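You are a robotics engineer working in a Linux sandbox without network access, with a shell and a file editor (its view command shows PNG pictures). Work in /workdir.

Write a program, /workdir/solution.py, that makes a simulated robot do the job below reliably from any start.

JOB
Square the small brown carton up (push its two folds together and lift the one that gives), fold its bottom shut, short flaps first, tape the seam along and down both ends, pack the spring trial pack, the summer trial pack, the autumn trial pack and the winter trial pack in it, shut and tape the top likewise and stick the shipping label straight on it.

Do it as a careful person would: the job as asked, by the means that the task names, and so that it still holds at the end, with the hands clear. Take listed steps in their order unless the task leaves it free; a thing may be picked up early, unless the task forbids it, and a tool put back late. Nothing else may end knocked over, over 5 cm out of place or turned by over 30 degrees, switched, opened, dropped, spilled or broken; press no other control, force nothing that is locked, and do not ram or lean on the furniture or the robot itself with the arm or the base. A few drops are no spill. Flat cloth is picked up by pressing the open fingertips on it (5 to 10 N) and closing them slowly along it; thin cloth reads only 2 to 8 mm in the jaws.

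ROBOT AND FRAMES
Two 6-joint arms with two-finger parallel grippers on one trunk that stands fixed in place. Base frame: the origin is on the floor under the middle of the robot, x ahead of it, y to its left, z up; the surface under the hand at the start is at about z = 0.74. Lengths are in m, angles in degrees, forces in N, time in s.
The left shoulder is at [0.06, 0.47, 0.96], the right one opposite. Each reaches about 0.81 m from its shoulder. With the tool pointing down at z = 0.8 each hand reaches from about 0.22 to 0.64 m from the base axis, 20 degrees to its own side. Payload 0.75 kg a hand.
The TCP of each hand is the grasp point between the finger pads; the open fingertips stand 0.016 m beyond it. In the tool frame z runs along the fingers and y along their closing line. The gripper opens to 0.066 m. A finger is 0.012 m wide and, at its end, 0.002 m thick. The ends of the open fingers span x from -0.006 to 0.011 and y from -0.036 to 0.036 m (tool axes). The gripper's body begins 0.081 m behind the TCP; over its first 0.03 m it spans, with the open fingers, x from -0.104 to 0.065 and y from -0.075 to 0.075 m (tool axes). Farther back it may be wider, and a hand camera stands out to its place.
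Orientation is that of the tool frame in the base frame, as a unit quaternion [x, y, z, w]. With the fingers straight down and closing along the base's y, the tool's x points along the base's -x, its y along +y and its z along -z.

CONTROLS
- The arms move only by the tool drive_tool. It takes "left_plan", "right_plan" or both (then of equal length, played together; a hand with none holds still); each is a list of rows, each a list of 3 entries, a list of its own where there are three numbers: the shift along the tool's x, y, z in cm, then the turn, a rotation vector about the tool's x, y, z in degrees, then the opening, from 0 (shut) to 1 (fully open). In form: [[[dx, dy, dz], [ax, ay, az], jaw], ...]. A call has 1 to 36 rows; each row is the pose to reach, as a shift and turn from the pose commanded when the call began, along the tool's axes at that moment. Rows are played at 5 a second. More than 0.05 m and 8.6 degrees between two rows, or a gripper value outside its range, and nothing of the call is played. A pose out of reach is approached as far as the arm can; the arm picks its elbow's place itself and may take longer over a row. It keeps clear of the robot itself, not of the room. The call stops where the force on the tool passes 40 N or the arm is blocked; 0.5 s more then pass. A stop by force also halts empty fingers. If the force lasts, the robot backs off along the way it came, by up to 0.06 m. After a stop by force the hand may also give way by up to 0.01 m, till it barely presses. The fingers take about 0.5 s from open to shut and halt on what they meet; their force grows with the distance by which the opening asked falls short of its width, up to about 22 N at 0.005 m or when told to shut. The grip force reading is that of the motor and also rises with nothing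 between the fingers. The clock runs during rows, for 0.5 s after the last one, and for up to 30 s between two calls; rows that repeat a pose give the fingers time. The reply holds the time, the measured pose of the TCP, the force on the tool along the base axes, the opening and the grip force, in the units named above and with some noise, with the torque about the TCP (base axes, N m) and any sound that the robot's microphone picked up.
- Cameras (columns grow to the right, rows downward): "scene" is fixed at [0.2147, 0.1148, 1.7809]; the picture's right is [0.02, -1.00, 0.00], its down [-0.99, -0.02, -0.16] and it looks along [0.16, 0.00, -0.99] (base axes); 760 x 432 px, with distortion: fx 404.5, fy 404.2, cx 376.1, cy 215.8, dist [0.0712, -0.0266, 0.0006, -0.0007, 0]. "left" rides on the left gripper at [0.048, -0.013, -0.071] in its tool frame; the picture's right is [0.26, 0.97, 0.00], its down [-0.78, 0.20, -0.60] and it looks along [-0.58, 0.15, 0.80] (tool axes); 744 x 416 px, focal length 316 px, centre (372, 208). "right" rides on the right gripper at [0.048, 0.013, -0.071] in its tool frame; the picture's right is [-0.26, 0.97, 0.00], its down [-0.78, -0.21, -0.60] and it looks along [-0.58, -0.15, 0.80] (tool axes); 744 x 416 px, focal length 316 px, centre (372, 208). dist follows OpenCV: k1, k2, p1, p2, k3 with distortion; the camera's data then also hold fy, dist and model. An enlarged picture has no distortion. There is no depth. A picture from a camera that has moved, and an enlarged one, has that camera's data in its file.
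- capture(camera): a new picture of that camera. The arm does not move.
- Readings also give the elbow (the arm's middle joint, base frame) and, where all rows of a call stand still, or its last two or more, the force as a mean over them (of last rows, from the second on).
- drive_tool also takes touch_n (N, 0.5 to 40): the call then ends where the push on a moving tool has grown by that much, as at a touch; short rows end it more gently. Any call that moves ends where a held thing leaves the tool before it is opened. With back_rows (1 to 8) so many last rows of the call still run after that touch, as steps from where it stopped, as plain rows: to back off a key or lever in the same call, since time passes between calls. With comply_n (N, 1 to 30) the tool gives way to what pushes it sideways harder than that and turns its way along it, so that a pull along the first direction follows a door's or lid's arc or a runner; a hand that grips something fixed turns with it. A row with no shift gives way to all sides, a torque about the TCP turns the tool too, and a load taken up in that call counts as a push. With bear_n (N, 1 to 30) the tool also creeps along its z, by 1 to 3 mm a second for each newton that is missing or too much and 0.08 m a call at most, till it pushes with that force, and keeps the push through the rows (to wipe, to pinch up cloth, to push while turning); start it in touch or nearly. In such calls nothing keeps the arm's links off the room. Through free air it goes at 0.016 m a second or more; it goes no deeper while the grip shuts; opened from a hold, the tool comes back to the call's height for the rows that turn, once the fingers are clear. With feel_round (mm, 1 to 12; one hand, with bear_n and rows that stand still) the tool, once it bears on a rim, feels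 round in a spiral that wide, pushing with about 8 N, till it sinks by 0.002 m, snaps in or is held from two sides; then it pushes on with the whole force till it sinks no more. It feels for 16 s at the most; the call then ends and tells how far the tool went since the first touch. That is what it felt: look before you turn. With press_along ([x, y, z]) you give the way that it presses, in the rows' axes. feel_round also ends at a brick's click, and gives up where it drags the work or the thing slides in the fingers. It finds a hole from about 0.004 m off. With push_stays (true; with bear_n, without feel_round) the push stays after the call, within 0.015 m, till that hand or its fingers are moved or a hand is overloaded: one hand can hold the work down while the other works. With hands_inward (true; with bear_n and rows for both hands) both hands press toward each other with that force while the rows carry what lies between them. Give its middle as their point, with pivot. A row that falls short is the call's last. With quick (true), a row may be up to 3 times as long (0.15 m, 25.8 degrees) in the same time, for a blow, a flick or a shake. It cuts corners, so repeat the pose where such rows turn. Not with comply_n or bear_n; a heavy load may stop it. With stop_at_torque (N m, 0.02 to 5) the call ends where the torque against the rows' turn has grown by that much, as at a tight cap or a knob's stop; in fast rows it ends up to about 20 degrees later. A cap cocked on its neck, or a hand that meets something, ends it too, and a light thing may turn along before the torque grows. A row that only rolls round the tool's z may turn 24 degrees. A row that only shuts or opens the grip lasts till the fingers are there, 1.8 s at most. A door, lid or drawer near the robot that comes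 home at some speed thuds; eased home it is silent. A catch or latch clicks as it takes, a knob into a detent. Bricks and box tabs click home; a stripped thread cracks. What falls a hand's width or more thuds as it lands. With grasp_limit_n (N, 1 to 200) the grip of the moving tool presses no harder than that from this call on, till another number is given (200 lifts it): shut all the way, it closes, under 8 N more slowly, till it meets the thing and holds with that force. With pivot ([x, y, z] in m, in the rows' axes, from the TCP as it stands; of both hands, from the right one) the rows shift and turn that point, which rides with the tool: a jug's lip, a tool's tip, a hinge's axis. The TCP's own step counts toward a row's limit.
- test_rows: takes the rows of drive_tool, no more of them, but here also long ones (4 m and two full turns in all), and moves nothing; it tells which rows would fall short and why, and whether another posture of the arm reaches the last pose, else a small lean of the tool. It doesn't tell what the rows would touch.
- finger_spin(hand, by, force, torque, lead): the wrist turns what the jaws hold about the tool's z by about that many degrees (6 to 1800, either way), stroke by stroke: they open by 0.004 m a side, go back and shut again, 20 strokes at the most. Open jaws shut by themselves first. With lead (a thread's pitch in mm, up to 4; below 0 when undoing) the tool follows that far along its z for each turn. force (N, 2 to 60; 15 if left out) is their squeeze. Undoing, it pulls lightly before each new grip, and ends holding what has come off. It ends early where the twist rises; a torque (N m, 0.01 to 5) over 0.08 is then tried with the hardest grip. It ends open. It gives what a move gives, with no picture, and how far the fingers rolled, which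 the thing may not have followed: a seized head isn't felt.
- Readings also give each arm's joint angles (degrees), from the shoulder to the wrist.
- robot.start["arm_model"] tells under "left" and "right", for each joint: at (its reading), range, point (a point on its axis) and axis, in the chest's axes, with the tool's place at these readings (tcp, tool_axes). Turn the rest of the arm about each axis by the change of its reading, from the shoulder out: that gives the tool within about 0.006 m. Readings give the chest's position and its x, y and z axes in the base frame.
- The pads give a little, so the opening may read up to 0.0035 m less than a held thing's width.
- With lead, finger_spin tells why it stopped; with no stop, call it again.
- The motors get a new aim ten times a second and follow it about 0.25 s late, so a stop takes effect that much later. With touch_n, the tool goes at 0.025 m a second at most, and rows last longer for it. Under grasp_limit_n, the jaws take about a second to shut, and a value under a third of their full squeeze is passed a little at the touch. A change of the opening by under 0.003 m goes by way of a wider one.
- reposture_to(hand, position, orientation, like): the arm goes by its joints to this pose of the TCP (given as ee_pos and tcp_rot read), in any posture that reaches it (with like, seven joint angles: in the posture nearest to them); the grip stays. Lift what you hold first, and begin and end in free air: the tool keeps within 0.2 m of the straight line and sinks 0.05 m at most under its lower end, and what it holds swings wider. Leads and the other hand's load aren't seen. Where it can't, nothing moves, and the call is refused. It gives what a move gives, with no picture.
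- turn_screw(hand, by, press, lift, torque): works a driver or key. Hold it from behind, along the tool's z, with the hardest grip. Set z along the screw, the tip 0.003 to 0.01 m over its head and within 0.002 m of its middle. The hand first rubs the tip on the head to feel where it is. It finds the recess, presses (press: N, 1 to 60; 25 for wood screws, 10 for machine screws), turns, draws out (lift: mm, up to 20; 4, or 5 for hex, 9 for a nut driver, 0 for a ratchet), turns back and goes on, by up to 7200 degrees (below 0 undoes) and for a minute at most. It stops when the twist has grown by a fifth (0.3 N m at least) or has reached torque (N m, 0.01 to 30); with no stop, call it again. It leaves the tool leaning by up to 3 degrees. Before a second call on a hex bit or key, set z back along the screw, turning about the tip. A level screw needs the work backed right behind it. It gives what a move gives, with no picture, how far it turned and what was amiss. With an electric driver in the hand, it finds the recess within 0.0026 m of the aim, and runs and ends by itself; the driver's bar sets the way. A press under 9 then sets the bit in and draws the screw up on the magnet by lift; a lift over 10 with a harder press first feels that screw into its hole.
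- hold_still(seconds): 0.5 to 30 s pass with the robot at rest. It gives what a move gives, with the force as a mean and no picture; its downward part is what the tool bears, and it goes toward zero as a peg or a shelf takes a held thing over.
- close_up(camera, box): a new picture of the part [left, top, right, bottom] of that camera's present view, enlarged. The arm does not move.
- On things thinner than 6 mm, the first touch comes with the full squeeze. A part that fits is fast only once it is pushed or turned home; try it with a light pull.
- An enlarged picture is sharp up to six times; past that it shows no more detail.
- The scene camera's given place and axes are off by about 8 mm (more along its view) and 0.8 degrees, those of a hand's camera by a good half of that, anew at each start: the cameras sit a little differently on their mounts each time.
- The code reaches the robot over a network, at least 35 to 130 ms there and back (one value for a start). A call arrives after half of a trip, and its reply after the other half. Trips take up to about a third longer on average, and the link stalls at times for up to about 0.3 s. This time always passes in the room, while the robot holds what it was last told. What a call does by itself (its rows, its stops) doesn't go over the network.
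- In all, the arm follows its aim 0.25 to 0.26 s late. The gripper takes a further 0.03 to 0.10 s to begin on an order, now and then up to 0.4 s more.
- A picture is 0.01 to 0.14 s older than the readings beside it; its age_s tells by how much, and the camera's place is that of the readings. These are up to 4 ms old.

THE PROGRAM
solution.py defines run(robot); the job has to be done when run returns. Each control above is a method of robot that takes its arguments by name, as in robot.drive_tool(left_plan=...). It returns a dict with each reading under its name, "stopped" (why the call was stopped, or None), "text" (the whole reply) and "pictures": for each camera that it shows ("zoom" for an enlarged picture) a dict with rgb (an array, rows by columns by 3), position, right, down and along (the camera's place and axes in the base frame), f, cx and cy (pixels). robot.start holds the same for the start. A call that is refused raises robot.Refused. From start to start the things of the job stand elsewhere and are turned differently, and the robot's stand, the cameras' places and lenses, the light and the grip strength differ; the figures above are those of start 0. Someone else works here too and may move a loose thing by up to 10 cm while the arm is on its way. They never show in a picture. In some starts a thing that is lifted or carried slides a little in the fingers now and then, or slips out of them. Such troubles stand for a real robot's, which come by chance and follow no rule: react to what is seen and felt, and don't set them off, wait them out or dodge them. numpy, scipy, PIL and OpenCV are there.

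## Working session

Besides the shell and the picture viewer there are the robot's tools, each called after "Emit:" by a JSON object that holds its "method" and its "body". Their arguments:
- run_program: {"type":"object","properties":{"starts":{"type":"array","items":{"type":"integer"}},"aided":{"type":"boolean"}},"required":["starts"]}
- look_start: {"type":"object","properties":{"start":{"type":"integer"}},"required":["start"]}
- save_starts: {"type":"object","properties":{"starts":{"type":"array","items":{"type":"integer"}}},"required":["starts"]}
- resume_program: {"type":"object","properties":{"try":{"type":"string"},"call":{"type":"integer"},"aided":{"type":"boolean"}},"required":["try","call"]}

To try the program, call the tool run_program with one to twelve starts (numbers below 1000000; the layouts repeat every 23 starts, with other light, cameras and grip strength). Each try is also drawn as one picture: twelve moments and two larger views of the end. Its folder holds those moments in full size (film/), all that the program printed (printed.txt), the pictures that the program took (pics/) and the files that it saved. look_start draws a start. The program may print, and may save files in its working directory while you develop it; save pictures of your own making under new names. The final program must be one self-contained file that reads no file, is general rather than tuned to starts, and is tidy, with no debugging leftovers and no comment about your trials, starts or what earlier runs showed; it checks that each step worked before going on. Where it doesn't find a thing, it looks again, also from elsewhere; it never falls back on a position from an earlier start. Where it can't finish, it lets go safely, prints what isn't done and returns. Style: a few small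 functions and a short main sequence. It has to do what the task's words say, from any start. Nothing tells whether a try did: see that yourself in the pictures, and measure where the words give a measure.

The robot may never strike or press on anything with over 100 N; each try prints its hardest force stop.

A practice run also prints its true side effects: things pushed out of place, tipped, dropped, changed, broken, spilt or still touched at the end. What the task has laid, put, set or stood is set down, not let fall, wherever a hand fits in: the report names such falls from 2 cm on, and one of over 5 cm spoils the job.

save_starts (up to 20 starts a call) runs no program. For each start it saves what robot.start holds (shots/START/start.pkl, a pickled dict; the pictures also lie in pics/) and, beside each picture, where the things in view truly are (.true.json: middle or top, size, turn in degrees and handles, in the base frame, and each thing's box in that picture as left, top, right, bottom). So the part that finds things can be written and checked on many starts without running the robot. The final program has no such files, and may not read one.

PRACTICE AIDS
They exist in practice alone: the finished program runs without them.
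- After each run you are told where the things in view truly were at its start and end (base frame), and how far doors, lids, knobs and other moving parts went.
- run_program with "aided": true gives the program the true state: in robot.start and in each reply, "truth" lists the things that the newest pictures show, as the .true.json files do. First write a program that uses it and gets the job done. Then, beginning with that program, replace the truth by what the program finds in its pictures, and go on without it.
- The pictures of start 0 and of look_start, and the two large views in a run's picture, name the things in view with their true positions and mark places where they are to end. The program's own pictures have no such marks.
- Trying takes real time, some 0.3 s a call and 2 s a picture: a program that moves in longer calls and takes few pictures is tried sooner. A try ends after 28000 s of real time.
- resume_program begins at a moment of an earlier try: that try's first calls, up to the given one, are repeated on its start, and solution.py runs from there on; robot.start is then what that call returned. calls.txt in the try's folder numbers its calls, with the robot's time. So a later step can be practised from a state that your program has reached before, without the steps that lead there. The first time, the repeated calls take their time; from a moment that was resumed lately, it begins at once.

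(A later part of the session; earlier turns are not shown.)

```bash
cd /workdir; ls; wc -l src/*.py; cat b.sh bx.sh d.sh; cat src/core.py
```

```text
__pycache__
b.sh
bx.sh
d.sh
l.sh
pics
runs
shots
solution.py
src
start0
tmp
   96 src/aided.py
  201 src/core.py
  161 src/dev.py
   78 src/dev0.py
  396 src/eye.py
  765 src/job.py
  126 src/rig.py
   16 src/things.py
 1839 total
#!/bin/bash
# build solution.py for an experiment: b.sh 'job(robot,...)'
cd /workdir; rm -f tmp/counter; cat src/core.py src/things.py src/rig.py $(ls src/eye.py 2>/dev/null) src/job.py src/dev.py src/aided.py > solution.py; printf "def run(robot):\n    $1\n" >> solution.py; python3 -m py_compile solution.py && date
#!/bin/bash
# build with an extra experiment file: bx.sh file 'call'
cd /workdir; rm -f tmp/counter; cat src/core.py src/things.py src/rig.py $(ls src/eye.py 2>/dev/null) src/job.py src/dev.py src/aided.py $1 > solution.py; printf "def run(robot):\n    $2\n" >> solution.py; python3 -m py_compile solution.py && date
#!/bin/bash
cd /workdir; cat src/core.py src/things.py src/rig.py $(ls src/eye.py 2>/dev/null) src/job.py src/dev.py > tmp/dry.py; echo "$1" >> tmp/dry.py; python3 tmp/dry.py
import re

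import cv2
import numpy as np
from scipy.optimize import least_squares
from scipy.spatial.transform import Rotation

SIDES = ("left", "right")
TABLE = 0.74
TIP = 0.016                      # fingertips beyond the TCP
JAW = 0.066                      # widest opening
LIMITS = np.array([[-175, 175], [-104, 70], [2, 178], [-175, 175], [-105, 126], [-175, 175]], float)
UPPER, CRANK, FORE, HAND = 0.3059, 11.23, 0.3, 0.2
X, Y, Z = np.eye(3)
STIFF = np.radians([68, 320, 300, 120, 200, 1000])       # of the joints, in N m per degree
EASY = np.array([0, 0, 90, 0, 60, 0.0])


class Failed(Exception):
    """A step of the job cannot be done."""


class Stopped(Failed):
    """A move has ended early."""


class Slipped(Failed):
    """What a hand carried has left it."""


# ---------------------------------------------------------------- geometry

def unit(v):
    v = np.asarray(v, float)
    return v / np.linalg.norm(v)


def wrap(a, period=360.0):
    return (a + period / 2) % period - period / 2


def sind(a):
    return np.sin(np.radians(a))


def cosd(a):
    return np.cos(np.radians(a))


def heading(v):
    return float(np.degrees(np.arctan2(v[1], v[0])))


def shift(*p):
    T = np.eye(4)
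    T[:3, 3] = p[0] if len(p) == 1 else p
    return T


def turn(axis, angle, about=(0, 0, 0)):
    T = np.eye(4)
    T[:3, :3] = cv2.Rodrigues(unit(axis) * np.radians(angle))[0]
    T[:3, 3] = np.asarray(about, float) - T[:3, :3] @ about
    return T


def rotvec(T):
    return Rotation.from_matrix(T[:3, :3]).as_rotvec(degrees=True)


def twist(v):
    """Pose from a shift (m) and a rotation vector (degrees)."""
    T = shift(v[:3])
    T[:3, :3] = cv2.Rodrigues(np.radians(np.asarray(v[3:6], float)))[0]
    return T


def inv(T):
    return np.linalg.inv(T)


def apply(T, points):
    return np.asarray(points, float) @ T[:3, :3].T + T[:3, 3]


def tool(p, z, x=None, y=None):
    """Pose at p with its z axis along z and its x (or y) axis as near as may be to the one given."""
    z = unit(z)
    y = unit(np.cross(z, x)) if y is None else unit(np.cross(z, np.cross(y, z)))
    T = shift(p)
    T[:3, :3] = np.column_stack([np.cross(y, z), y, z])
    return T


def finger(p, toward, lean, roll=0.0):
    """Fingertips at p, pointing down and leaning toward a heading; at no roll the hand's camera is underneath."""
    return shift(p) @ turn(Z, toward) @ turn(Y, 180 - lean) @ turn(Z, roll) @ shift(0, 0, -TIP)


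def place(x, y, yaw=0.0, z=TABLE):
    return shift(x, y, z) @ turn(Z, yaw)


def numbers(T):
    return [T[0, 3], T[1, 3], heading(T[:3, 0])]


def lifted(T, height):
    return shift(0, 0, height) @ T


def close(A, B, distance, angle):
    return np.linalg.norm(A[:2, 3] - B[:2, 3]) < distance and abs(wrap(heading(A[:3, 0]) - heading(B[:3, 0]))) < angle


# -------------------------------------------------------------- kinematics

def mirror(side):
    return 1.0 if side == "right" else -1.0


def shoulder(side):
    return np.array([0.06, -0.47 * mirror(side), 0.96])


def links(side, q):
    """Frames of the elbow, the wrist and the TCP for joint angles q."""
    s = mirror(side)
    elbow = shift(shoulder(side)) @ turn(Z, s * q[0]) @ turn(Y, q[1]) @ shift(UPPER * sind(CRANK), 0, UPPER * cosd(CRANK))
    wrist = elbow @ turn(Y, q[2] - 90) @ shift(FORE, 0, 0) @ turn(X, s * q[3]) @ turn(Y, q[4])
    return elbow, wrist, wrist @ turn(X, s * q[5]) @ shift(HAND, 0, 0) @ turn(Y, 90)


def joints(side, T, near):
    """Joint angles for the pose T that continue from the angles near; None if it is too far away."""
    s = mirror(side)
    w = T[:3, 3] - HAND * T[:3, 2] - shoulder(side)
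    d = np.linalg.norm(w)
    if not 0.05 < d < UPPER + FORE - 0.002:
        return None
    yaw = heading(w)
    lean = heading([w[2], np.hypot(w[0], w[1])]) - np.degrees(np.arccos((UPPER**2 + d * d - FORE**2) / (2 * UPPER * d)))
    pitch = lean + 90 - np.degrees(np.arccos((UPPER**2 + FORE**2 - d * d) / (2 * UPPER * FORE)))
    M = turn(Y, -pitch) @ turn(Z, -yaw) @ T @ turn(Y, -90)
    a, b, c = heading([-M[2, 0], M[1, 0]]), np.degrees(np.arccos(np.clip(M[0, 0], -1, 1))), heading([M[0, 2], M[0, 1]])
    options = [np.array([s * yaw, lean - CRANK, pitch + 90 - lean + CRANK,
                         near[3] + wrap(s * a + k - near[3]), -b if k else b, near[5] + wrap(s * c + k - near[5])])
               for k in (0, 180)]
    return min(options, key=lambda q: np.abs(q - near).sum())


def posture(side, T, flipped=False):
    """Joint angles for the pose T with the wrist bent the usual way, or the other way."""
    q = joints(side, T, np.zeros(6))
    if q is not None and (q[4] < 0) != flipped:
        q[3:] = wrap(q[3] + 180), -q[4], wrap(q[5] + 180)
    return q


def margin(q):
    """Degrees to the nearest joint limit."""
    return -99.0 if q is None else float(min((q - LIMITS[:, 0]).min(), (LIMITS[:, 1] - q).min()))


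def give(side, q, force):
    """How far the aim has to lie beyond the TCP for the soft arm to exert this force."""
    p = links(side, q)[2][:3, 3]
    J = np.column_stack([links(side, q + d)[2][:3, 3] - p for d in 0.01 * np.eye(6)]) / 0.01
    return J @ (np.degrees(J).T @ force / STIFF)


def biased(side, T, bias, near):
    """Where the tool is if the joints are turned by the bias from the angles that give the pose T."""
    q = joints(side, T, near)
    q = near if q is None else q
    return links(side, q + bias)[2] @ inv(links(side, q)[2]) @ T


def between(A, B, step, angle, count=None):
    """Poses from A (left out) to B: a straight line, the fingers swinging the shortest way while they roll."""
    axis = np.cross(A[:3, 2], B[:3, 2])
    swing = heading([A[:3, 2] @ B[:3, 2], np.linalg.norm(axis)])
    axis = axis if swing > 1e-6 else X
    roll = heading((turn(axis, swing) @ A)[:3, :3].T @ B[:3, 0])
    n = count or int(max(1, np.ceil(np.linalg.norm(B[:3, 3] - A[:3, 3]) / step), np.ceil(np.hypot(swing, roll) / angle)))
    poses = []
    for t in np.arange(1, n + 1) / n:
        T = turn(axis, swing * t) @ A @ turn(Z, roll * t)
        T[:3, 3] = A[:3, 3] + t * (B[:3, 3] - A[:3, 3])
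        poses.append(T)
    return poses


def follow(side, poses, q):
    """The least margin to the joint limits along the poses, and the joint angles at their end."""
    worst = 99.0
    for T in poses:
        p = joints(side, T, q)
        worst = min(worst, margin(p))
        q = q if p is None else p
    return worst, q
```

```bash
cd /workdir; cat src/things.py src/rig.py
```

```text
# ------------------------------------------------------------------ things

LENGTH, WIDTH, HEIGHT, FLAP, BOARD = 0.22, 0.15, 0.101, 0.075, 0.0035
HINGE = (0.1118, 0.0768)               # from the carton's middle to the hinges of its short and its long flaps
UPRIGHT = place(0.34, 0, -90, TABLE + HEIGHT + 0.004)           # frames at the height of the upper hinges
UPSIDE_DOWN = place(0.34, 0, -90, TABLE + HEIGHT + FLAP + 0.001)
OPEN, FOLDED, SHUT = "open", "folded", "shut"
PACKS = ("spring", "summer", "autumn", "winter")
PACK = np.array([0.052, 0.09, 0.04])
LABEL = (0.114, 0.076)
FEEDER = np.array([0.145, 0.125, 0.075])
BODY = np.array([[x, y * side, z] for side in (-1, 0, 1) for x, y, z in (                # corners of the gripper's body
    (0.015, 0.075, -0.068), (-0.015, 0.075, -0.068), (0.068, 0.03, -0.065), (0.045, 0.03, -0.05), (-0.104, 0.02, -0.09), (-0.06, 0.02, -0.09))])
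HANDLE, ROLLER = np.array([-0.078, -0.024, 0]), np.array([0.106, -0.06, 0])     # from the middle of the gun's roll


# ------------------------------------------------------------------ motion

class Rig:
    """The robot, moved by true poses in the base frame."""

    def __init__(self, robot):
        self.robot, self.last, self.load = robot, robot.start, None
        self.bias = {s: np.zeros(6) for s in SIDES}       # true joint angles less their readings
        self.rest = {s: finger([0.27, -0.43 * mirror(s), 1.02], 0, 10) for s in SIDES}
        self.sent = {s: self.reading(s) for s in SIDES}
        self.jaw = {s: float(np.clip(round(self.width(s) / JAW, 1), 0, 1)) for s in SIDES}

    @property
    def aim(self):
        return {s: self.true(s, T) for s, T in self.sent.items()}

    def true(self, side, T):
        return biased(side, T, self.bias[side], self.angles(side))

    def reading(self, side):
        T = shift(self.last[side + "_ee_pos"])
        T[:3, :3] = Rotation.from_quat(self.last[side + "_tcp_rot"]).as_matrix()
        return T

    def pose(self, side):
        return self.true(side, self.reading(side))

    def angles(self, side):
        return np.delete(np.array(self.last[side + "_joint angles"], float), 2)

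    def width(self, side):
        return self.last[side + "_gripper_width"]

    def force(self, side):
        return np.array(self.last[side + "_ft_force"])

    def legs(self, side, ways, step, angle):
        """Start, end, number of rows and opening for each of the ways: a pose, an opening, both, or None to wait."""
        A, jaw, q, legs = self.sent[side], self.jaw[side], self.angles(side), []
        for way in ways:
            B, jaw = way if isinstance(way, tuple) else (None, jaw if way is None else way) if np.ndim(way) == 0 else (way, jaw)
            if B is not None:
                worst, q = follow(side, between(A, B, 0.03, 7), q); self.warn(side, worst, B, q)
            B = A if B is None else biased(side, B, -self.bias[side], q)
            legs.append((A, B, len(between(A, B, step, angle)), jaw))
            A = B
        return legs

    def warn(self, *a):
        pass

    def move(self, left=None, right=None, step=0.03, angle=7.0, **options):
        """Take one or both hands through their ways, in step with each other. Returns False if stopped early."""
        plans = {s: w if isinstance(w, list) else [w] for s, w in zip(SIDES, (left, right)) if w is not None}
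        count = max(len(w) for w in plans.values())
        legs = {s: self.legs(s, w + [None] * (count - len(w)), step, angle) for s, w in plans.items()}
        rows = {s: [] for s in plans}
        for k in range(count):
            n = max(legs[s][k][2] for s in plans)
            for s in plans:
                A, B, _, jaw = legs[s][k]
                rows[s] += [(T, jaw) for T in between(A, B, step, angle, n)]
        total = len(next(iter(rows.values())))
        size = int(np.ceil(total / np.ceil(total / 36)))
        return all(self.play({s: r[k:k + size] for s, r in rows.items()}, options) for k in range(0, total, size))

    def go(self, side, *ways, **options):
        return self.move(**{side: list(ways)}, **options)

    def glide(self, jaw=None, rate=8.0, **goals):
        """Go through free air to a goal (pose, joint angles) for one or both hands, turning all joints evenly."""
        starts = {s: joints(s, self.aim[s], self.angles(s)) for s in goals}
        starts = {s: self.angles(s) if q is None else q for s, q in starts.items()}
        if any(margin(q) < 0 for _, q in goals.values()):
            raise Failed("a pose is out of reach")
        count = int(1 + max(np.abs(q - starts[s]).max() / rate for s, (_, q) in goals.items()))
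        paths = {s: [links(s, starts[s] + (q - starts[s]) * k / count)[2] for k in range(1, count)] + [T] for s, (T, q) in goals.items()}
        self.move(**{s: [(T, self.jaw[s] if jaw is None else jaw) for T in path] for s, path in paths.items()}, step=0.045, angle=8.3)

    def fly(self, left=None, right=None, jaw=None):
        self.glide(jaw, **{s: (T, posture(s, T)) for s, T in zip(SIDES, (left, right)) if T is not None})

    def play(self, rows, options):
        plans = {}
        for s, r in rows.items():
            steps = [(inv(self.sent[s]) @ T, jaw) for T, jaw in r]
            plans[s + "_plan"] = [[(100 * D[:3, 3]).tolist(), rotvec(D).tolist(), float(jaw)] for D, jaw in steps]
        self.last = self.robot.drive_tool(**plans, **options)
        text, why = self.last["text"], self.last["stopped"]
        stopped, before = "out of reach" in text or why, self.aim
        for s, r in rows.items():
            self.sent[s], self.jaw[s] = self.reached(s, r) if stopped else r[-1]
        if stopped and "row's line" not in text:
            self.sent.update({s: self.reading(s) for s in (SIDES if why else rows)})
        if why and "held thing left" in why:
            if self.load and "(%s hand" % self.load[0] in why:
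                load, self.load = self.load[1], None
                raise Slipped(load + " has slipped out of the fingers")
            done = int(re.search(r"row (\d+)", why).group(1))
            rest = {s: [(self.true(s, T), jaw) for T, jaw in r[done - 1:] or r[-1:]] for s, r in rows.items()}
            return self.move(**{**before, **rest}, **options)
        if stopped and not options.get("touch_n"):
            raise Stopped(why or "a pose is out of reach")
        return not stopped

    def reached(self, side, rows):
        """The point of the rows' path nearest to where the tool stopped."""
        now, A, near = self.reading(side), self.sent[side], []
        for B, jaw in rows:
            near += [(T, jaw) for T in [A] + between(A, B, 0.001, 0.5)]
            A = B
        return min(near, key=lambda r: np.linalg.norm(r[0][:3, 3] - now[:3, 3]) + 0.002 * np.linalg.norm(rotvec(inv(r[0]) @ now)))

    def look(self, camera, box=None):
        if box is None:
            return self.robot.capture(camera=camera)["pictures"][camera]
        return self.robot.close_up(camera=camera, box=box)["pictures"]["zoom"]

    def repose(self, side, T, q):
        """Go to a pose by the joints, ending in the posture nearest to the joint angles q."""
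        T = biased(side, T, -self.bias[side], q)
        self.last = self.robot.reposture_to(hand=side, position=T[:3, 3].tolist(), like=np.insert(q, 2, 0).tolist(),
                                            orientation=Rotation.from_matrix(T[:3, :3]).as_quat().tolist())
        self.sent[side] = T
```

```bash
cd /workdir; cat src/eye.py
```

```text
# ------------------------------------------------------------------ seeing

COLOURS = {"table": (0, 0), "grey": (0.14, -0.14), "carton": (0.34, -0.49), "tape": (0.52, -0.86), "red": (1.04, -0.22),
           "spring": (-0.32, -0.81), "summer": (0.35, -1.5), "autumn": (0.75, -1.0), "winter": (-0.38, 0.33)}   # log of red and blue over green, less the table's
FINGER = np.array([[0.008, 0.001, 0.0145], [-0.001, 0.001, 0.0145], [0.0147, 0.0142, -0.0155], [-0.0123, 0.0142, -0.0155]])   # outside of a finger's end
SQUARE = np.array([[-1, -1], [1, -1], [1, 1], [-1, 1]]) / 2


def grid(xs, ys, z):
    return np.stack(np.broadcast_arrays(np.array(xs)[:, None], np.array(ys), z), -1)


def bulk(side, q):
    """Balls (x, y, z, radius) that hold an arm and its gripper, without the fingers."""
    elbow, wrist, T = links(side, q)
    path = [shoulder(side), elbow[:3, 3], wrist[:3, 3], apply(T, -0.12 * Z)]
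    middles = np.vstack([np.linspace(a, b, 7) for a, b in zip(path, path[1:])])
    return np.vstack([np.c_[middles, np.linspace(0.06, 0.04, 21)], np.c_[apply(T, BODY), np.full(len(BODY), 0.025)]])


def clearance(origin, points, balls):
    """How far the lines of sight from the origin to the points stay clear of the balls."""
    rays = (points - origin) / np.linalg.norm(points - origin, axis=1, keepdims=True)
    return (np.linalg.norm(np.cross(rays[:, None], balls[:, :3] - origin), axis=2) - balls[:, 3]).min(axis=1)


class View:
    """A picture and its camera."""

    def __init__(self, picture, error=np.eye(4), tint=None):
        self.rgb = picture["rgb"]
        self.camera = error @ tool(picture["position"], picture["along"], y=picture["down"])
        self.focal, self.centre = np.array([picture["f"], picture.get("fy", picture["f"])]), np.array([picture["cx"], picture["cy"]])
        self.lens = picture.get("dist", np.zeros(5))
        self.size = np.array(self.rgb.shape[1::-1])
        smooth = cv2.GaussianBlur(self.rgb.astype(np.float32), (0, 0), 0.8)
        self.light = smooth.mean(axis=2)
        self.chroma = np.log((smooth[..., ::2] + 2) / (smooth[..., 1:2] + 2))
        self.hidden = np.zeros(self.light.shape, np.uint8)
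        self.tint = tint or self.table_colour()

    def project(self, points):
        p = (np.asarray(points) - self.camera[:3, 3]) @ self.camera[:3, :3]
        p = p[..., :2] / np.maximum(p[..., 2:], 0.01)
        r = np.minimum((p * p).sum(axis=-1, keepdims=True), 1.5)
        return self.centre + self.focal * p * (1 + r * (self.lens[0] + r * (self.lens[1] + r * self.lens[4])))

    def holds(self, points):
        return (np.abs(self.project(points) / self.size - 0.5) < 0.49).all()

    def scale(self, point):
        """Pixels per metre at a point."""
        return float(self.focal[0] / np.linalg.norm(point - self.camera[:3, 3]))

    def sample(self, image, points):
        return cv2.remap(image, self.project(points).astype(np.float32), None, cv2.INTER_LINEAR)

    def table_colour(self):
        """Chroma and brightness of the table, which tell the camera's colour cast and exposure."""
        points = grid(np.arange(0.33, 0.62, 0.005), np.arange(-0.55, 0.45, 0.005), TABLE)
        chroma, light = self.sample(self.chroma, points), self.sample(self.light, points)
        blue = (np.linalg.norm(chroma - [-0.15, 0.11], axis=2) < 0.13) & (light > 0.5 * np.percentile(light[light > 0], 75))
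        return np.median(chroma[blue], axis=0), np.median(light[blue])

    def hide(self, balls):
        for *middle, radius in balls:
            cv2.circle(self.hidden, tuple(self.project(middle).astype(int).tolist()), int(1.1 * radius * self.scale(middle)), 1, -1)

    def votes(self, **worth):
        """For each pixel, how much it speaks for a thing; worth gives that by colour. The arms speak neither way."""
        worth = {"table": -1.0, "grey": -0.7, **worth}
        plane = grid(np.arange(-2, 2, 0.02), np.arange(-2, 2, 0.02), 0)[..., :2] - COLOURS["grey"]
        odds = {name: sum(np.exp(-np.linalg.norm(plane - depth * (np.array(colour) - COLOURS["grey"]), axis=2) / 0.025) for depth in (0.9, 1.25))
                for name, colour in COLOURS.items()}
        total, where = sum(odds.values()), ((self.chroma - self.tint[0] + 2) / 0.02)[..., ::-1].astype(np.float32)
        vote, grey = (cv2.remap((share / total).astype(np.float32), where, None, cv2.INTER_LINEAR)
                      for share in (sum(worth.get(name, -0.3) * odds[name] for name in odds if name != "grey"), odds["grey"]))
        white = np.clip(4 * (self.light / self.tint[1] - 1.05), 0, 1)
        return vote + grey * (white * worth.get("white", worth["grey"]) + (1 - white) * worth["grey"] * (1 - self.hidden))

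    def silhouette(self, parts, shrink=1):
        """Where a shape is seen that is made of convex parts, each given by its corners."""
        mask = np.zeros(-(-self.size[::-1] // shrink), np.uint8)
        for part in np.round(16 * (self.project(parts) - (shrink - 1) / 2) / shrink).astype(np.int32):
            cv2.fillConvexPoly(mask, cv2.convexHull(part), 1, shift=4)
        return mask

    def fit(self, votes, shape, start, spread, rounds=16):
        """The numbers for which the shape covers the most votes, and how many these are."""
        small = cv2.resize(votes, tuple((-(-self.size // 2)).tolist()), interpolation=cv2.INTER_AREA)
        start, spread = np.array(start, float), np.array(spread, float)

        def score(x):
            return float(small[self.silhouette(shape(*(start + spread * x)), 2).view(bool)].sum()) - 2 * x @ x

        random, mean, cover = np.random.default_rng(0), np.zeros(len(start)), np.eye(len(start))
        for _ in range(rounds):
            best = np.array(sorted(random.multivariate_normal(mean, cover, 12 + 4 * len(start)), key=score)[-3 - len(start):])
            cover = 0.55 * cover + 0.45 * (best - mean).T @ (best - mean) / len(best)
            mean = best.mean(axis=0)
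        return start + spread * mean, score(mean)

    def match(self, votes, parts):
        """How well a shape and the votes agree: 1 if they fill it and end at its outline."""
        inside = self.silhouette(parts)
        reach = 2 * int(0.012 * self.scale(np.mean(parts, axis=(0, 1)))) + 1
        around = cv2.dilate(inside, np.ones((reach, reach), np.uint8)) > inside
        own = np.maximum(votes[inside > 0], 0).sum()
        return float(own / (1 + np.abs(votes[inside > 0]).sum() + 2 * np.maximum(votes[around], 0).sum()))

    def scan(self, votes, size, z, xs, ys, yaws):
        """Place (x, y, yaw) of the level rectangle of this size that holds the most votes and has the fewest around it."""
        xs, ys = (np.arange(low - size[0], high + size[0], 0.004) for low, high in (xs, ys))
        flat, n = self.sample(votes, grid(xs, ys, z)), int(size[0] / 0.004)
        reach = 0.004 * np.arange(-n * 3 // 4 - 4, n * 3 // 4 + 5)
        found = []
        for yaw in yaws:
            out = (np.abs(apply(turn(Z, -yaw), grid(reach, reach, 0))[..., :2]) - np.array(size) / 2).max(axis=2)
            score = (cv2.filter2D(flat, -1, np.float32(out < 0)) - cv2.filter2D(np.maximum(flat, 0), -1, np.float32(np.abs(out - 0.01) < 0.008)))[n:-n, n:-n]
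            i, j = np.unravel_index(score.argmax(), score.shape)
            found.append((score[i, j], xs[i + n], ys[j + n], yaw))
        return max(found)[1:]

    def wedge(self, corners, reach, moved=0):
        """How far (in pixels) a dark wedge is seen from where its corners are expected, tip first, and how sure that is."""
        mm, corners = self.scale(corners[0]) / 1000, self.project(corners) + moved
        hull, end = cv2.convexHull(np.float32(corners), returnPoints=False)[:, 0], corners[:4].mean(axis=0)
        colour = cv2.GaussianBlur(np.float32(self.rgb), (0, 0), 1.2)
        tone = np.log(colour.mean(axis=2) + 1.2 * np.ptp(colour, axis=2) + 8)
        slope = np.array([cv2.Sobel(tone, -1, 1, 0), cv2.Sobel(tone, -1, 0, 1)]) * mm / 4
        slope /= np.linalg.norm(slope, axis=0) + 0.25
        steps = np.arange(-int(1000 * reach * mm), int(1000 * reach * mm) + 1)
        score, total = np.zeros((len(steps),) * 2), 1e-6
        for i, j in zip(hull, np.roll(hull, -1)):
            along, length = unit(corners[j] - corners[i]), np.linalg.norm(corners[j] - corners[i])
            for p in corners[i] + np.arange(0.7 * mm, length * (min(i, j) < 4), 1.4 * mm)[:, None] * along:
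                weight = np.exp(-np.linalg.norm(p - end) / mm / 18)
                across = [cv2.getRectSubPix(part, score.shape, tuple(p)) for part in slope]
                score, total = score + weight * (across[0] * along[1] - across[1] * along[0]), total + weight
        v, u = np.unravel_index(cv2.GaussianBlur(score, (0, 0), 1).argmax(), score.shape)
        return moved + steps[[u, v]], score[v, u] / total


# ------------------------------------------------------------------ shapes

def block(T, size):
    """Corners of a block that stands at T."""
    return apply(T, np.array([[*corner, z] for corner in SQUARE for z in (0, 1)]) * size)


def drum(T, radius, low, high):
    return apply(T, [[radius * cosd(a), radius * sind(a), z] for a in range(0, 360, 20) for z in (low, high)])


def finger_shape(way, width=0.0):
    """The end of one finger, on this side of the gap (1 or -1), or of both, shut (0)."""
    outer, inner = FINGER * [1, way or 1, 1], FINGER * [1, 0 if way else -1, 1]
    return np.vstack([outer[:2], inner[:2], outer[2:], inner[2:]]) + way * width / 2 * Y


def lying(x, y, yaw, angle):
    """Frame of the lying carton's lower long wall, given the place of the carton's middle."""
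    return place(x, y, yaw) @ shift(-WIDTH / 2 * cosd(angle), 0, 0)


def tube_shape(x, y, yaw, angle):
    corners = block(np.eye(4), [LENGTH + 0.005, HEIGHT + 2 * FLAP, 1])
    corners = corners * [1, 1, 0.005] + corners[:, 2:] * WIDTH * [cosd(angle), 0, sind(abs(angle))]
    return apply(lying(x, y, yaw, angle), [corners])


def box_shape(z, x, y, yaw, skew, *flaps):
    """The standing carton with its upper hinges at z; its near, right, far and left flaps are folded in by their angles."""
    hinges = np.c_[SQUARE * (2 * np.array(HINGE) + BOARD), np.zeros(4)] @ [[1, 0, 0], [sind(skew), cosd(skew), 0], [0, 0, 1]]
    ends, down, flaps = np.roll(hinges, -1, axis=0), (TABLE - z) * Z, np.array(flaps)[:, None]
    along = (ends - hinges) / np.linalg.norm(ends - hinges, axis=1, keepdims=True)
    up = FLAP * (cosd(flaps) * Z + sind(flaps) * along[:, [1, 0, 2]] * [-1, 1, 0])
    a, b = hinges + 0.004 * along, ends - 0.004 * along
    parts = [np.stack([hinges, ends, ends + down, hinges + down], axis=1), np.stack([a, b, b + up, a + up], axis=1)]
    return apply(place(x, y, yaw, z), np.vstack(parts + [[hinges + down]] * int(z < UPRIGHT[2, 3] + 0.01)))


def gun_shape(G):
    """The red parts of the tape gun: the hub of its roll and its handle."""
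    return np.array([drum(G, 0.0365, 0.024, 0.026), np.resize(block(G @ shift(-0.125, -0.0247, -0.014), [0.13, 0.019, 0.028]), (36, 3))])


# ----------------------------------------------------------- finding things

class Eye:
    """Finds the things of the job, mostly in close-ups of the scene camera."""

    def __init__(self, rig):
        self.rig, self.error, self.tints, self.lying, self.packed = rig, np.eye(4), {}, None, set()
        self.whole = View(rig.look("scene"))
        self.choose_rest()
        park(rig)
        self.calibrate()
        self.whole = self.view()
        self.tints = {"scene": self.whole.tint, **{s: self.hand_view(s).tint for s in SIDES}}
        xs = np.arange(0.16, 0.4, 0.002)
        table = self.whole.sample(self.whole.votes(table=1, grey=-1), grid(xs, np.arange(-0.3, 0.45, 0.004), TABLE))
        self.edge = xs[np.argmin(np.cumsum((table > 0.3).mean(axis=1) - 0.15))]

    def view(self, points=None, margin=0.04):
        """A new picture of the whole scene, or a close-up of these points."""
        box = None
        if points is not None:
            points, size = np.reshape(points, (-1, 3)), self.whole.size
            p = self.whole.project(points)
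            half = size * np.max([*((np.ptp(p, axis=0) / 2 + margin * self.whole.scale(points[0])) / size), 1 / 12])
            if half[0] < 0.45 * size[0]:
                middle = np.clip((p.min(axis=0) + p.max(axis=0)) / 2, half, size - half)
                box = np.r_[middle - half, middle + half].astype(int).tolist()
        view = View(self.rig.look("scene", box), self.error, self.tints.get("scene") if box is None else self.whole.tint)
        for s in SIDES:
            view.hide(bulk(s, self.rig.angles(s)))
            view.hide([[*apply(self.rig.pose(s), [0, y * self.rig.width(s), z]), 0.02 - z / 3] for y in (-0.5, 0.5) for z in (0, -0.035)])
        return view

    def hand_view(self, side):
        rig = self.rig
        view = View(rig.look(side), rig.pose(side) @ inv(rig.reading(side)), self.tints.get(side))
        view.hidden[:] = 1
        return view

    def choose_rest(self):
        """Have the right arm wait farther out if it would hide the table from the scene camera."""
        work = np.vstack([grid(np.arange(0.27, 0.62, 0.04), np.arange(-0.5, 0.46, 0.04), 0.78).reshape(-1, 3),
                          grid(np.arange(0.24, 0.52, 0.02), np.arange(-0.22, 0.14, 0.02), 0.9).reshape(-1, 3)])
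        rests = [self.rig.rest["right"]] + [finger([0.06 + 0.22 * cosd(a), -0.47 - 0.22 * sind(a), 1.0], -a, 30) for a in (25, 50, 75, 95)]
        hidden = [np.mean(clearance(self.whole.camera[:3, 3], work, bulk("right", posture("right", T))) < 0) for T in rests]
        self.rig.rest["right"] = rests[np.argmin(hidden + 0.015 * np.arange(len(rests)))]

    def showings(self, side):
        """Varied poses in which the scene camera sees the shut fingertips from the side."""
        random, m, origin, poses = np.random.default_rng(0), mirror(side), self.whole.camera[:3, 3], []
        other = SIDES[m < 0]
        for x, y, z, toward, lean, roll in random.uniform([0.28, -0.02, 0.89, -30, 15, -150], [0.52, 0.46, 0.97, 110, 80, 150], (500, 6)):
            T = finger([x, -m * y, z], m * toward, lean, m * roll)
            q, p = posture(side, T), self.whole.project(T[:3, 3])
            if (margin(q) > 12 and q[4] > 15 and apply(T, BODY)[:, 2].min() > 0.88 and (np.abs(p / self.whole.size - 0.5) < 0.42).all()
                    and np.linalg.norm(np.cross(unit(T[:3, 3] - origin), T[:3, 2])) > 0.6
                    and clearance(origin, T[None, :3, 3], np.vstack([bulk(side, q), bulk(other, self.rig.angles(other))])) > 0):
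                poses.append((T, q))
        chosen = poses[:1]
        while len(chosen) < min(14, len(poses)):
            chosen.append(max(poses, key=lambda a: min(np.linalg.norm((a[1] - q) * [2, 2, 2, 1, 1, 0.3]) for _, q in chosen)))
        return [T for T, _ in sorted(chosen[:8], key=lambda a: a[1][5]) + chosen[8:]]

    def calibrate(self):
        """Learn the errors of the scene camera's pose and of the joint readings from where the fingertips are seen."""
        def error(x):
            return shift(self.whole.camera[:3, 3]) @ twist(x) @ shift(-self.whole.camera[:3, 3])

        def misses(x):
            bias, back = dict(zip(SIDES, (spread * x)[6:].reshape(2, 6))), inv(error(spread * x))
            return np.hstack([(view.project(apply(back @ biased(s, T, bias[s], q), TIP * Z)) - p) / view.scale(T[:3, 3]) / 0.0006
                              for s, T, q, view, p in sightings] + [x])

        rig, sightings = self.rig, []
        spread = np.r_[[0.008] * 3, [0.6] * 3, [0.9, 0.3, 0.4, 1.5, 1.3, 1.5] * 2]
        for s in SIDES:
            count = 0
            for T in self.showings(s):
                if count < 8:
                    rig.fly(**{s: T}, jaw=0.0)
                    view = self.view(rig.pose(s)[:3, 3], 0.07)
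                    p, sure = view.fingertip(rig.reading(s)); log("  cal", s, round(float(sure), 2))
                    sightings += [(s, rig.reading(s), rig.angles(s), view, p)] * int(sure > 0.62)
                    count += sure > 0.62
            park(rig, s)
            if count < 3:
                raise Failed("the %s fingertips are not seen" % s)
        x = np.zeros(18)
        for loss in ("soft_l1", "cauchy"):
            x = least_squares(misses, x, loss=loss, f_scale=2.0).x
        self.error, rig.bias = error(spread * x), dict(zip(SIDES, (spread * x)[6:].reshape(2, 6))); log("  cal", (spread * x).round(3), np.abs(0.6 * misses(x)[:-18]).max().round(1), (0.6 * misses(x)[:-18]).std().round(2))

    # packs

    def pack_votes(self, view, name):
        return view.votes(**{**dict.fromkeys(PACKS, -0.1), name: 1, "white": 0.1, "tape": 0.5 if name == "autumn" else 0, "grey": -0.4})

    def fit_pack(self, view, name, P, size, spread):
        votes = self.pack_votes(view, name)
        x, score = view.fit(votes, lambda *x: [block(place(*x), size)], numbers(P), [spread, spread, 1500 * spread], 12)
        return score, view.match(votes, [block(place(*x), size)]), place(*x), size

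    def packs(self):
        """Roughly where the packs are that are not packed yet, and their sizes as they lie."""
        view, found = self.view(), {}
        for name in set(PACKS) - self.packed:
            x = view.scan(self.pack_votes(view, name), PACK[:2], TABLE + 0.025, (0.2, 0.72), (-0.25, 0.5), range(0, 180, 15))
            _, match, P, size = self.fit_pack(view, name, place(*x), PACK, 0.008)
            if match > 0.4:
                found[name] = P, size
        return found

    def pack(self, name, P):
        """Exactly where a pack is, and its size as it lies."""
        view = self.view(block(P, PACK))
        best = self.fit_pack(view, name, P, PACK, 0.005)
        if best[1] < 0.9:
            best = max([best] + [self.fit_pack(view, name, P @ turn(Z, a), PACK[order], 0.01)
                                 for order, a in (([2, 1, 0], 0), ([2, 0, 1], 0), ([2, 0, 1], 90))], key=lambda fit: fit[0])
        if best[1] < 0.65:
            raise Failed("the %s pack is not seen clearly" % name)
        return best[2:]

    def pack_stays(self, name, P, size):
        """Whether the left hand's camera sees the pack where it was found."""
        _, match, Q, _ = self.fit_pack(self.hand_view("left"), name, P, size, 0.008)
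        return match > 0.6 and close(P, Q, 0.018, 12)

    # carton

    def carton_votes(self, view):
        return view.votes(carton=1, tape=0.2)

    def find_tube(self):
        """Search the table for the lying carton, which may have been moved, turned or opened since it was last seen."""
        view = self.view()
        votes, last = self.carton_votes(view), self.lying
        yaws = np.arange(-180, 0, 8) if last is None else last[2] + np.arange(-80, 81, 8)
        starts = [[*view.scan(votes, (0.37, 0.25), TABLE + 0.02, (0.25, 0.6), (-0.35, 0.2), yaws), 2]]
        starts += [] if last is None else [[*last[:3], angle] for angle in (25, 75)]
        self.lying = max((view.fit(votes, tube_shape, x, [0.025, 0.025, 8, 3 + x[3] / 6], 12) for x in starts), key=lambda fit: fit[1])[0]
        if last is None:                        # the print tells the long wall from the short one
            C = lying(*self.lying)
            ink = [view.sample(view.light, apply(C, grid(np.arange(u, u + 0.1, 0.002), np.arange(-0.03, 0.03, 0.002), 0.01))).std() for u in (0.1, -0.05)]
            self.lying[2] += 180 * (ink[1] > ink[0])
        return self.tube()

    def tube(self):
        """The lying carton, near where it was last seen: the frame of its lower long wall and the angle of its short walls."""
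        view = self.view(tube_shape(*self.lying))
        votes = self.carton_votes(view)
        x, _ = view.fit(votes, tube_shape, self.lying, [0.012, 0.012, 4, 8])
        if view.match(votes, tube_shape(*x)) < 0.85:
            raise Failed("the lying carton is not seen clearly")
        self.lying = x
        return lying(*x), abs(x[3])

    def box(self, B, state):
        """The standing carton's frame and the angles of its flaps."""
        def shape(*x):
            return box_shape(B[2, 3], *x)

        flaps, spread = {OPEN: ([0, 0, -10, 0], [8, 8, 15, 8]), FOLDED: ([38, 86, 38, 86], [10, 1, 10, 1]), SHUT: ([88, 90, 88, 90], [2, 1, 2, 1])}[state]
        x = [*numbers(B), 0, *flaps]
        view = self.view(shape(*x), 0.06)
        votes = self.carton_votes(view)
        x[:3] = view.fit(votes, lambda *p: shape(*p, 0, *flaps), x[:3], [0.02, 0.02, 10], 8)[0]
        x, _ = view.fit(votes, shape, x, [0.005, 0.005, 3, 8 if state == OPEN else 2, *spread], 18)
        self.match = view.match(votes, shape(*x)); self.x = x
        if self.match < 0.75:
            raise Failed("the carton does not stand as it should")
        return place(*x[:3], B[2, 3]), dict(zip(("near", "right", "far", "left"), x[4:]))

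    # tape gun and label

    def fit_gun(self, view, G):
        votes = view.votes(red=1)
        x, score = view.fit(votes, lambda *x: gun_shape(place(*x, G[2, 3])), numbers(G), [0.01, 0.01, 10], 12)
        return score, view.match(votes, gun_shape(place(*x, G[2, 3]))), place(*x, G[2, 3])

    def gun(self):
        view = self.view()
        x, y, _ = view.scan(view.votes(red=1), (0.06, 0.06), TABLE + 0.055, (0.3, 0.75), (-0.65, -0.2), [0])
        G = max((self.fit_gun(view, place(x, y, yaw, TABLE + 0.029)) for yaw in (-20, 10, 40)), key=lambda fit: fit[0])[2]
        _, match, G = self.fit_gun(self.view(gun_shape(G), 0.02), G)
        if match < 0.7:
            raise Failed("the tape gun is not seen clearly")
        return G

    def gun_stays(self, G):
        _, match, H = self.fit_gun(self.hand_view("right"), G)
        return match > 0.6 and close(G, H, 0.02, 10)

    def label(self, close_up=True):
        """The label's frame on its feeder; x points away from its free end."""
        def shape(*x):
            return [block(place(*x, TABLE + FEEDER[2]), [*LABEL, 0])]

        view = self.view()
        x = view.scan(view.votes(white=1, grey=-0.2), LABEL, TABLE + FEEDER[2], (0.45, 0.75), (0.05, 0.45), range(-45, 46, 9))
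        view = self.view(shape(*x)) if close_up else view
        votes = view.votes(white=1, grey=-0.4)
        x, _ = view.fit(votes, shape, x, [0.006, 0.006, 5], 12)
        self.match = view.match(votes, shape(*x))
        if self.match < 0.5:
            raise Failed("the label is not seen")
        return place(*x, TABLE + FEEDER[2])
```

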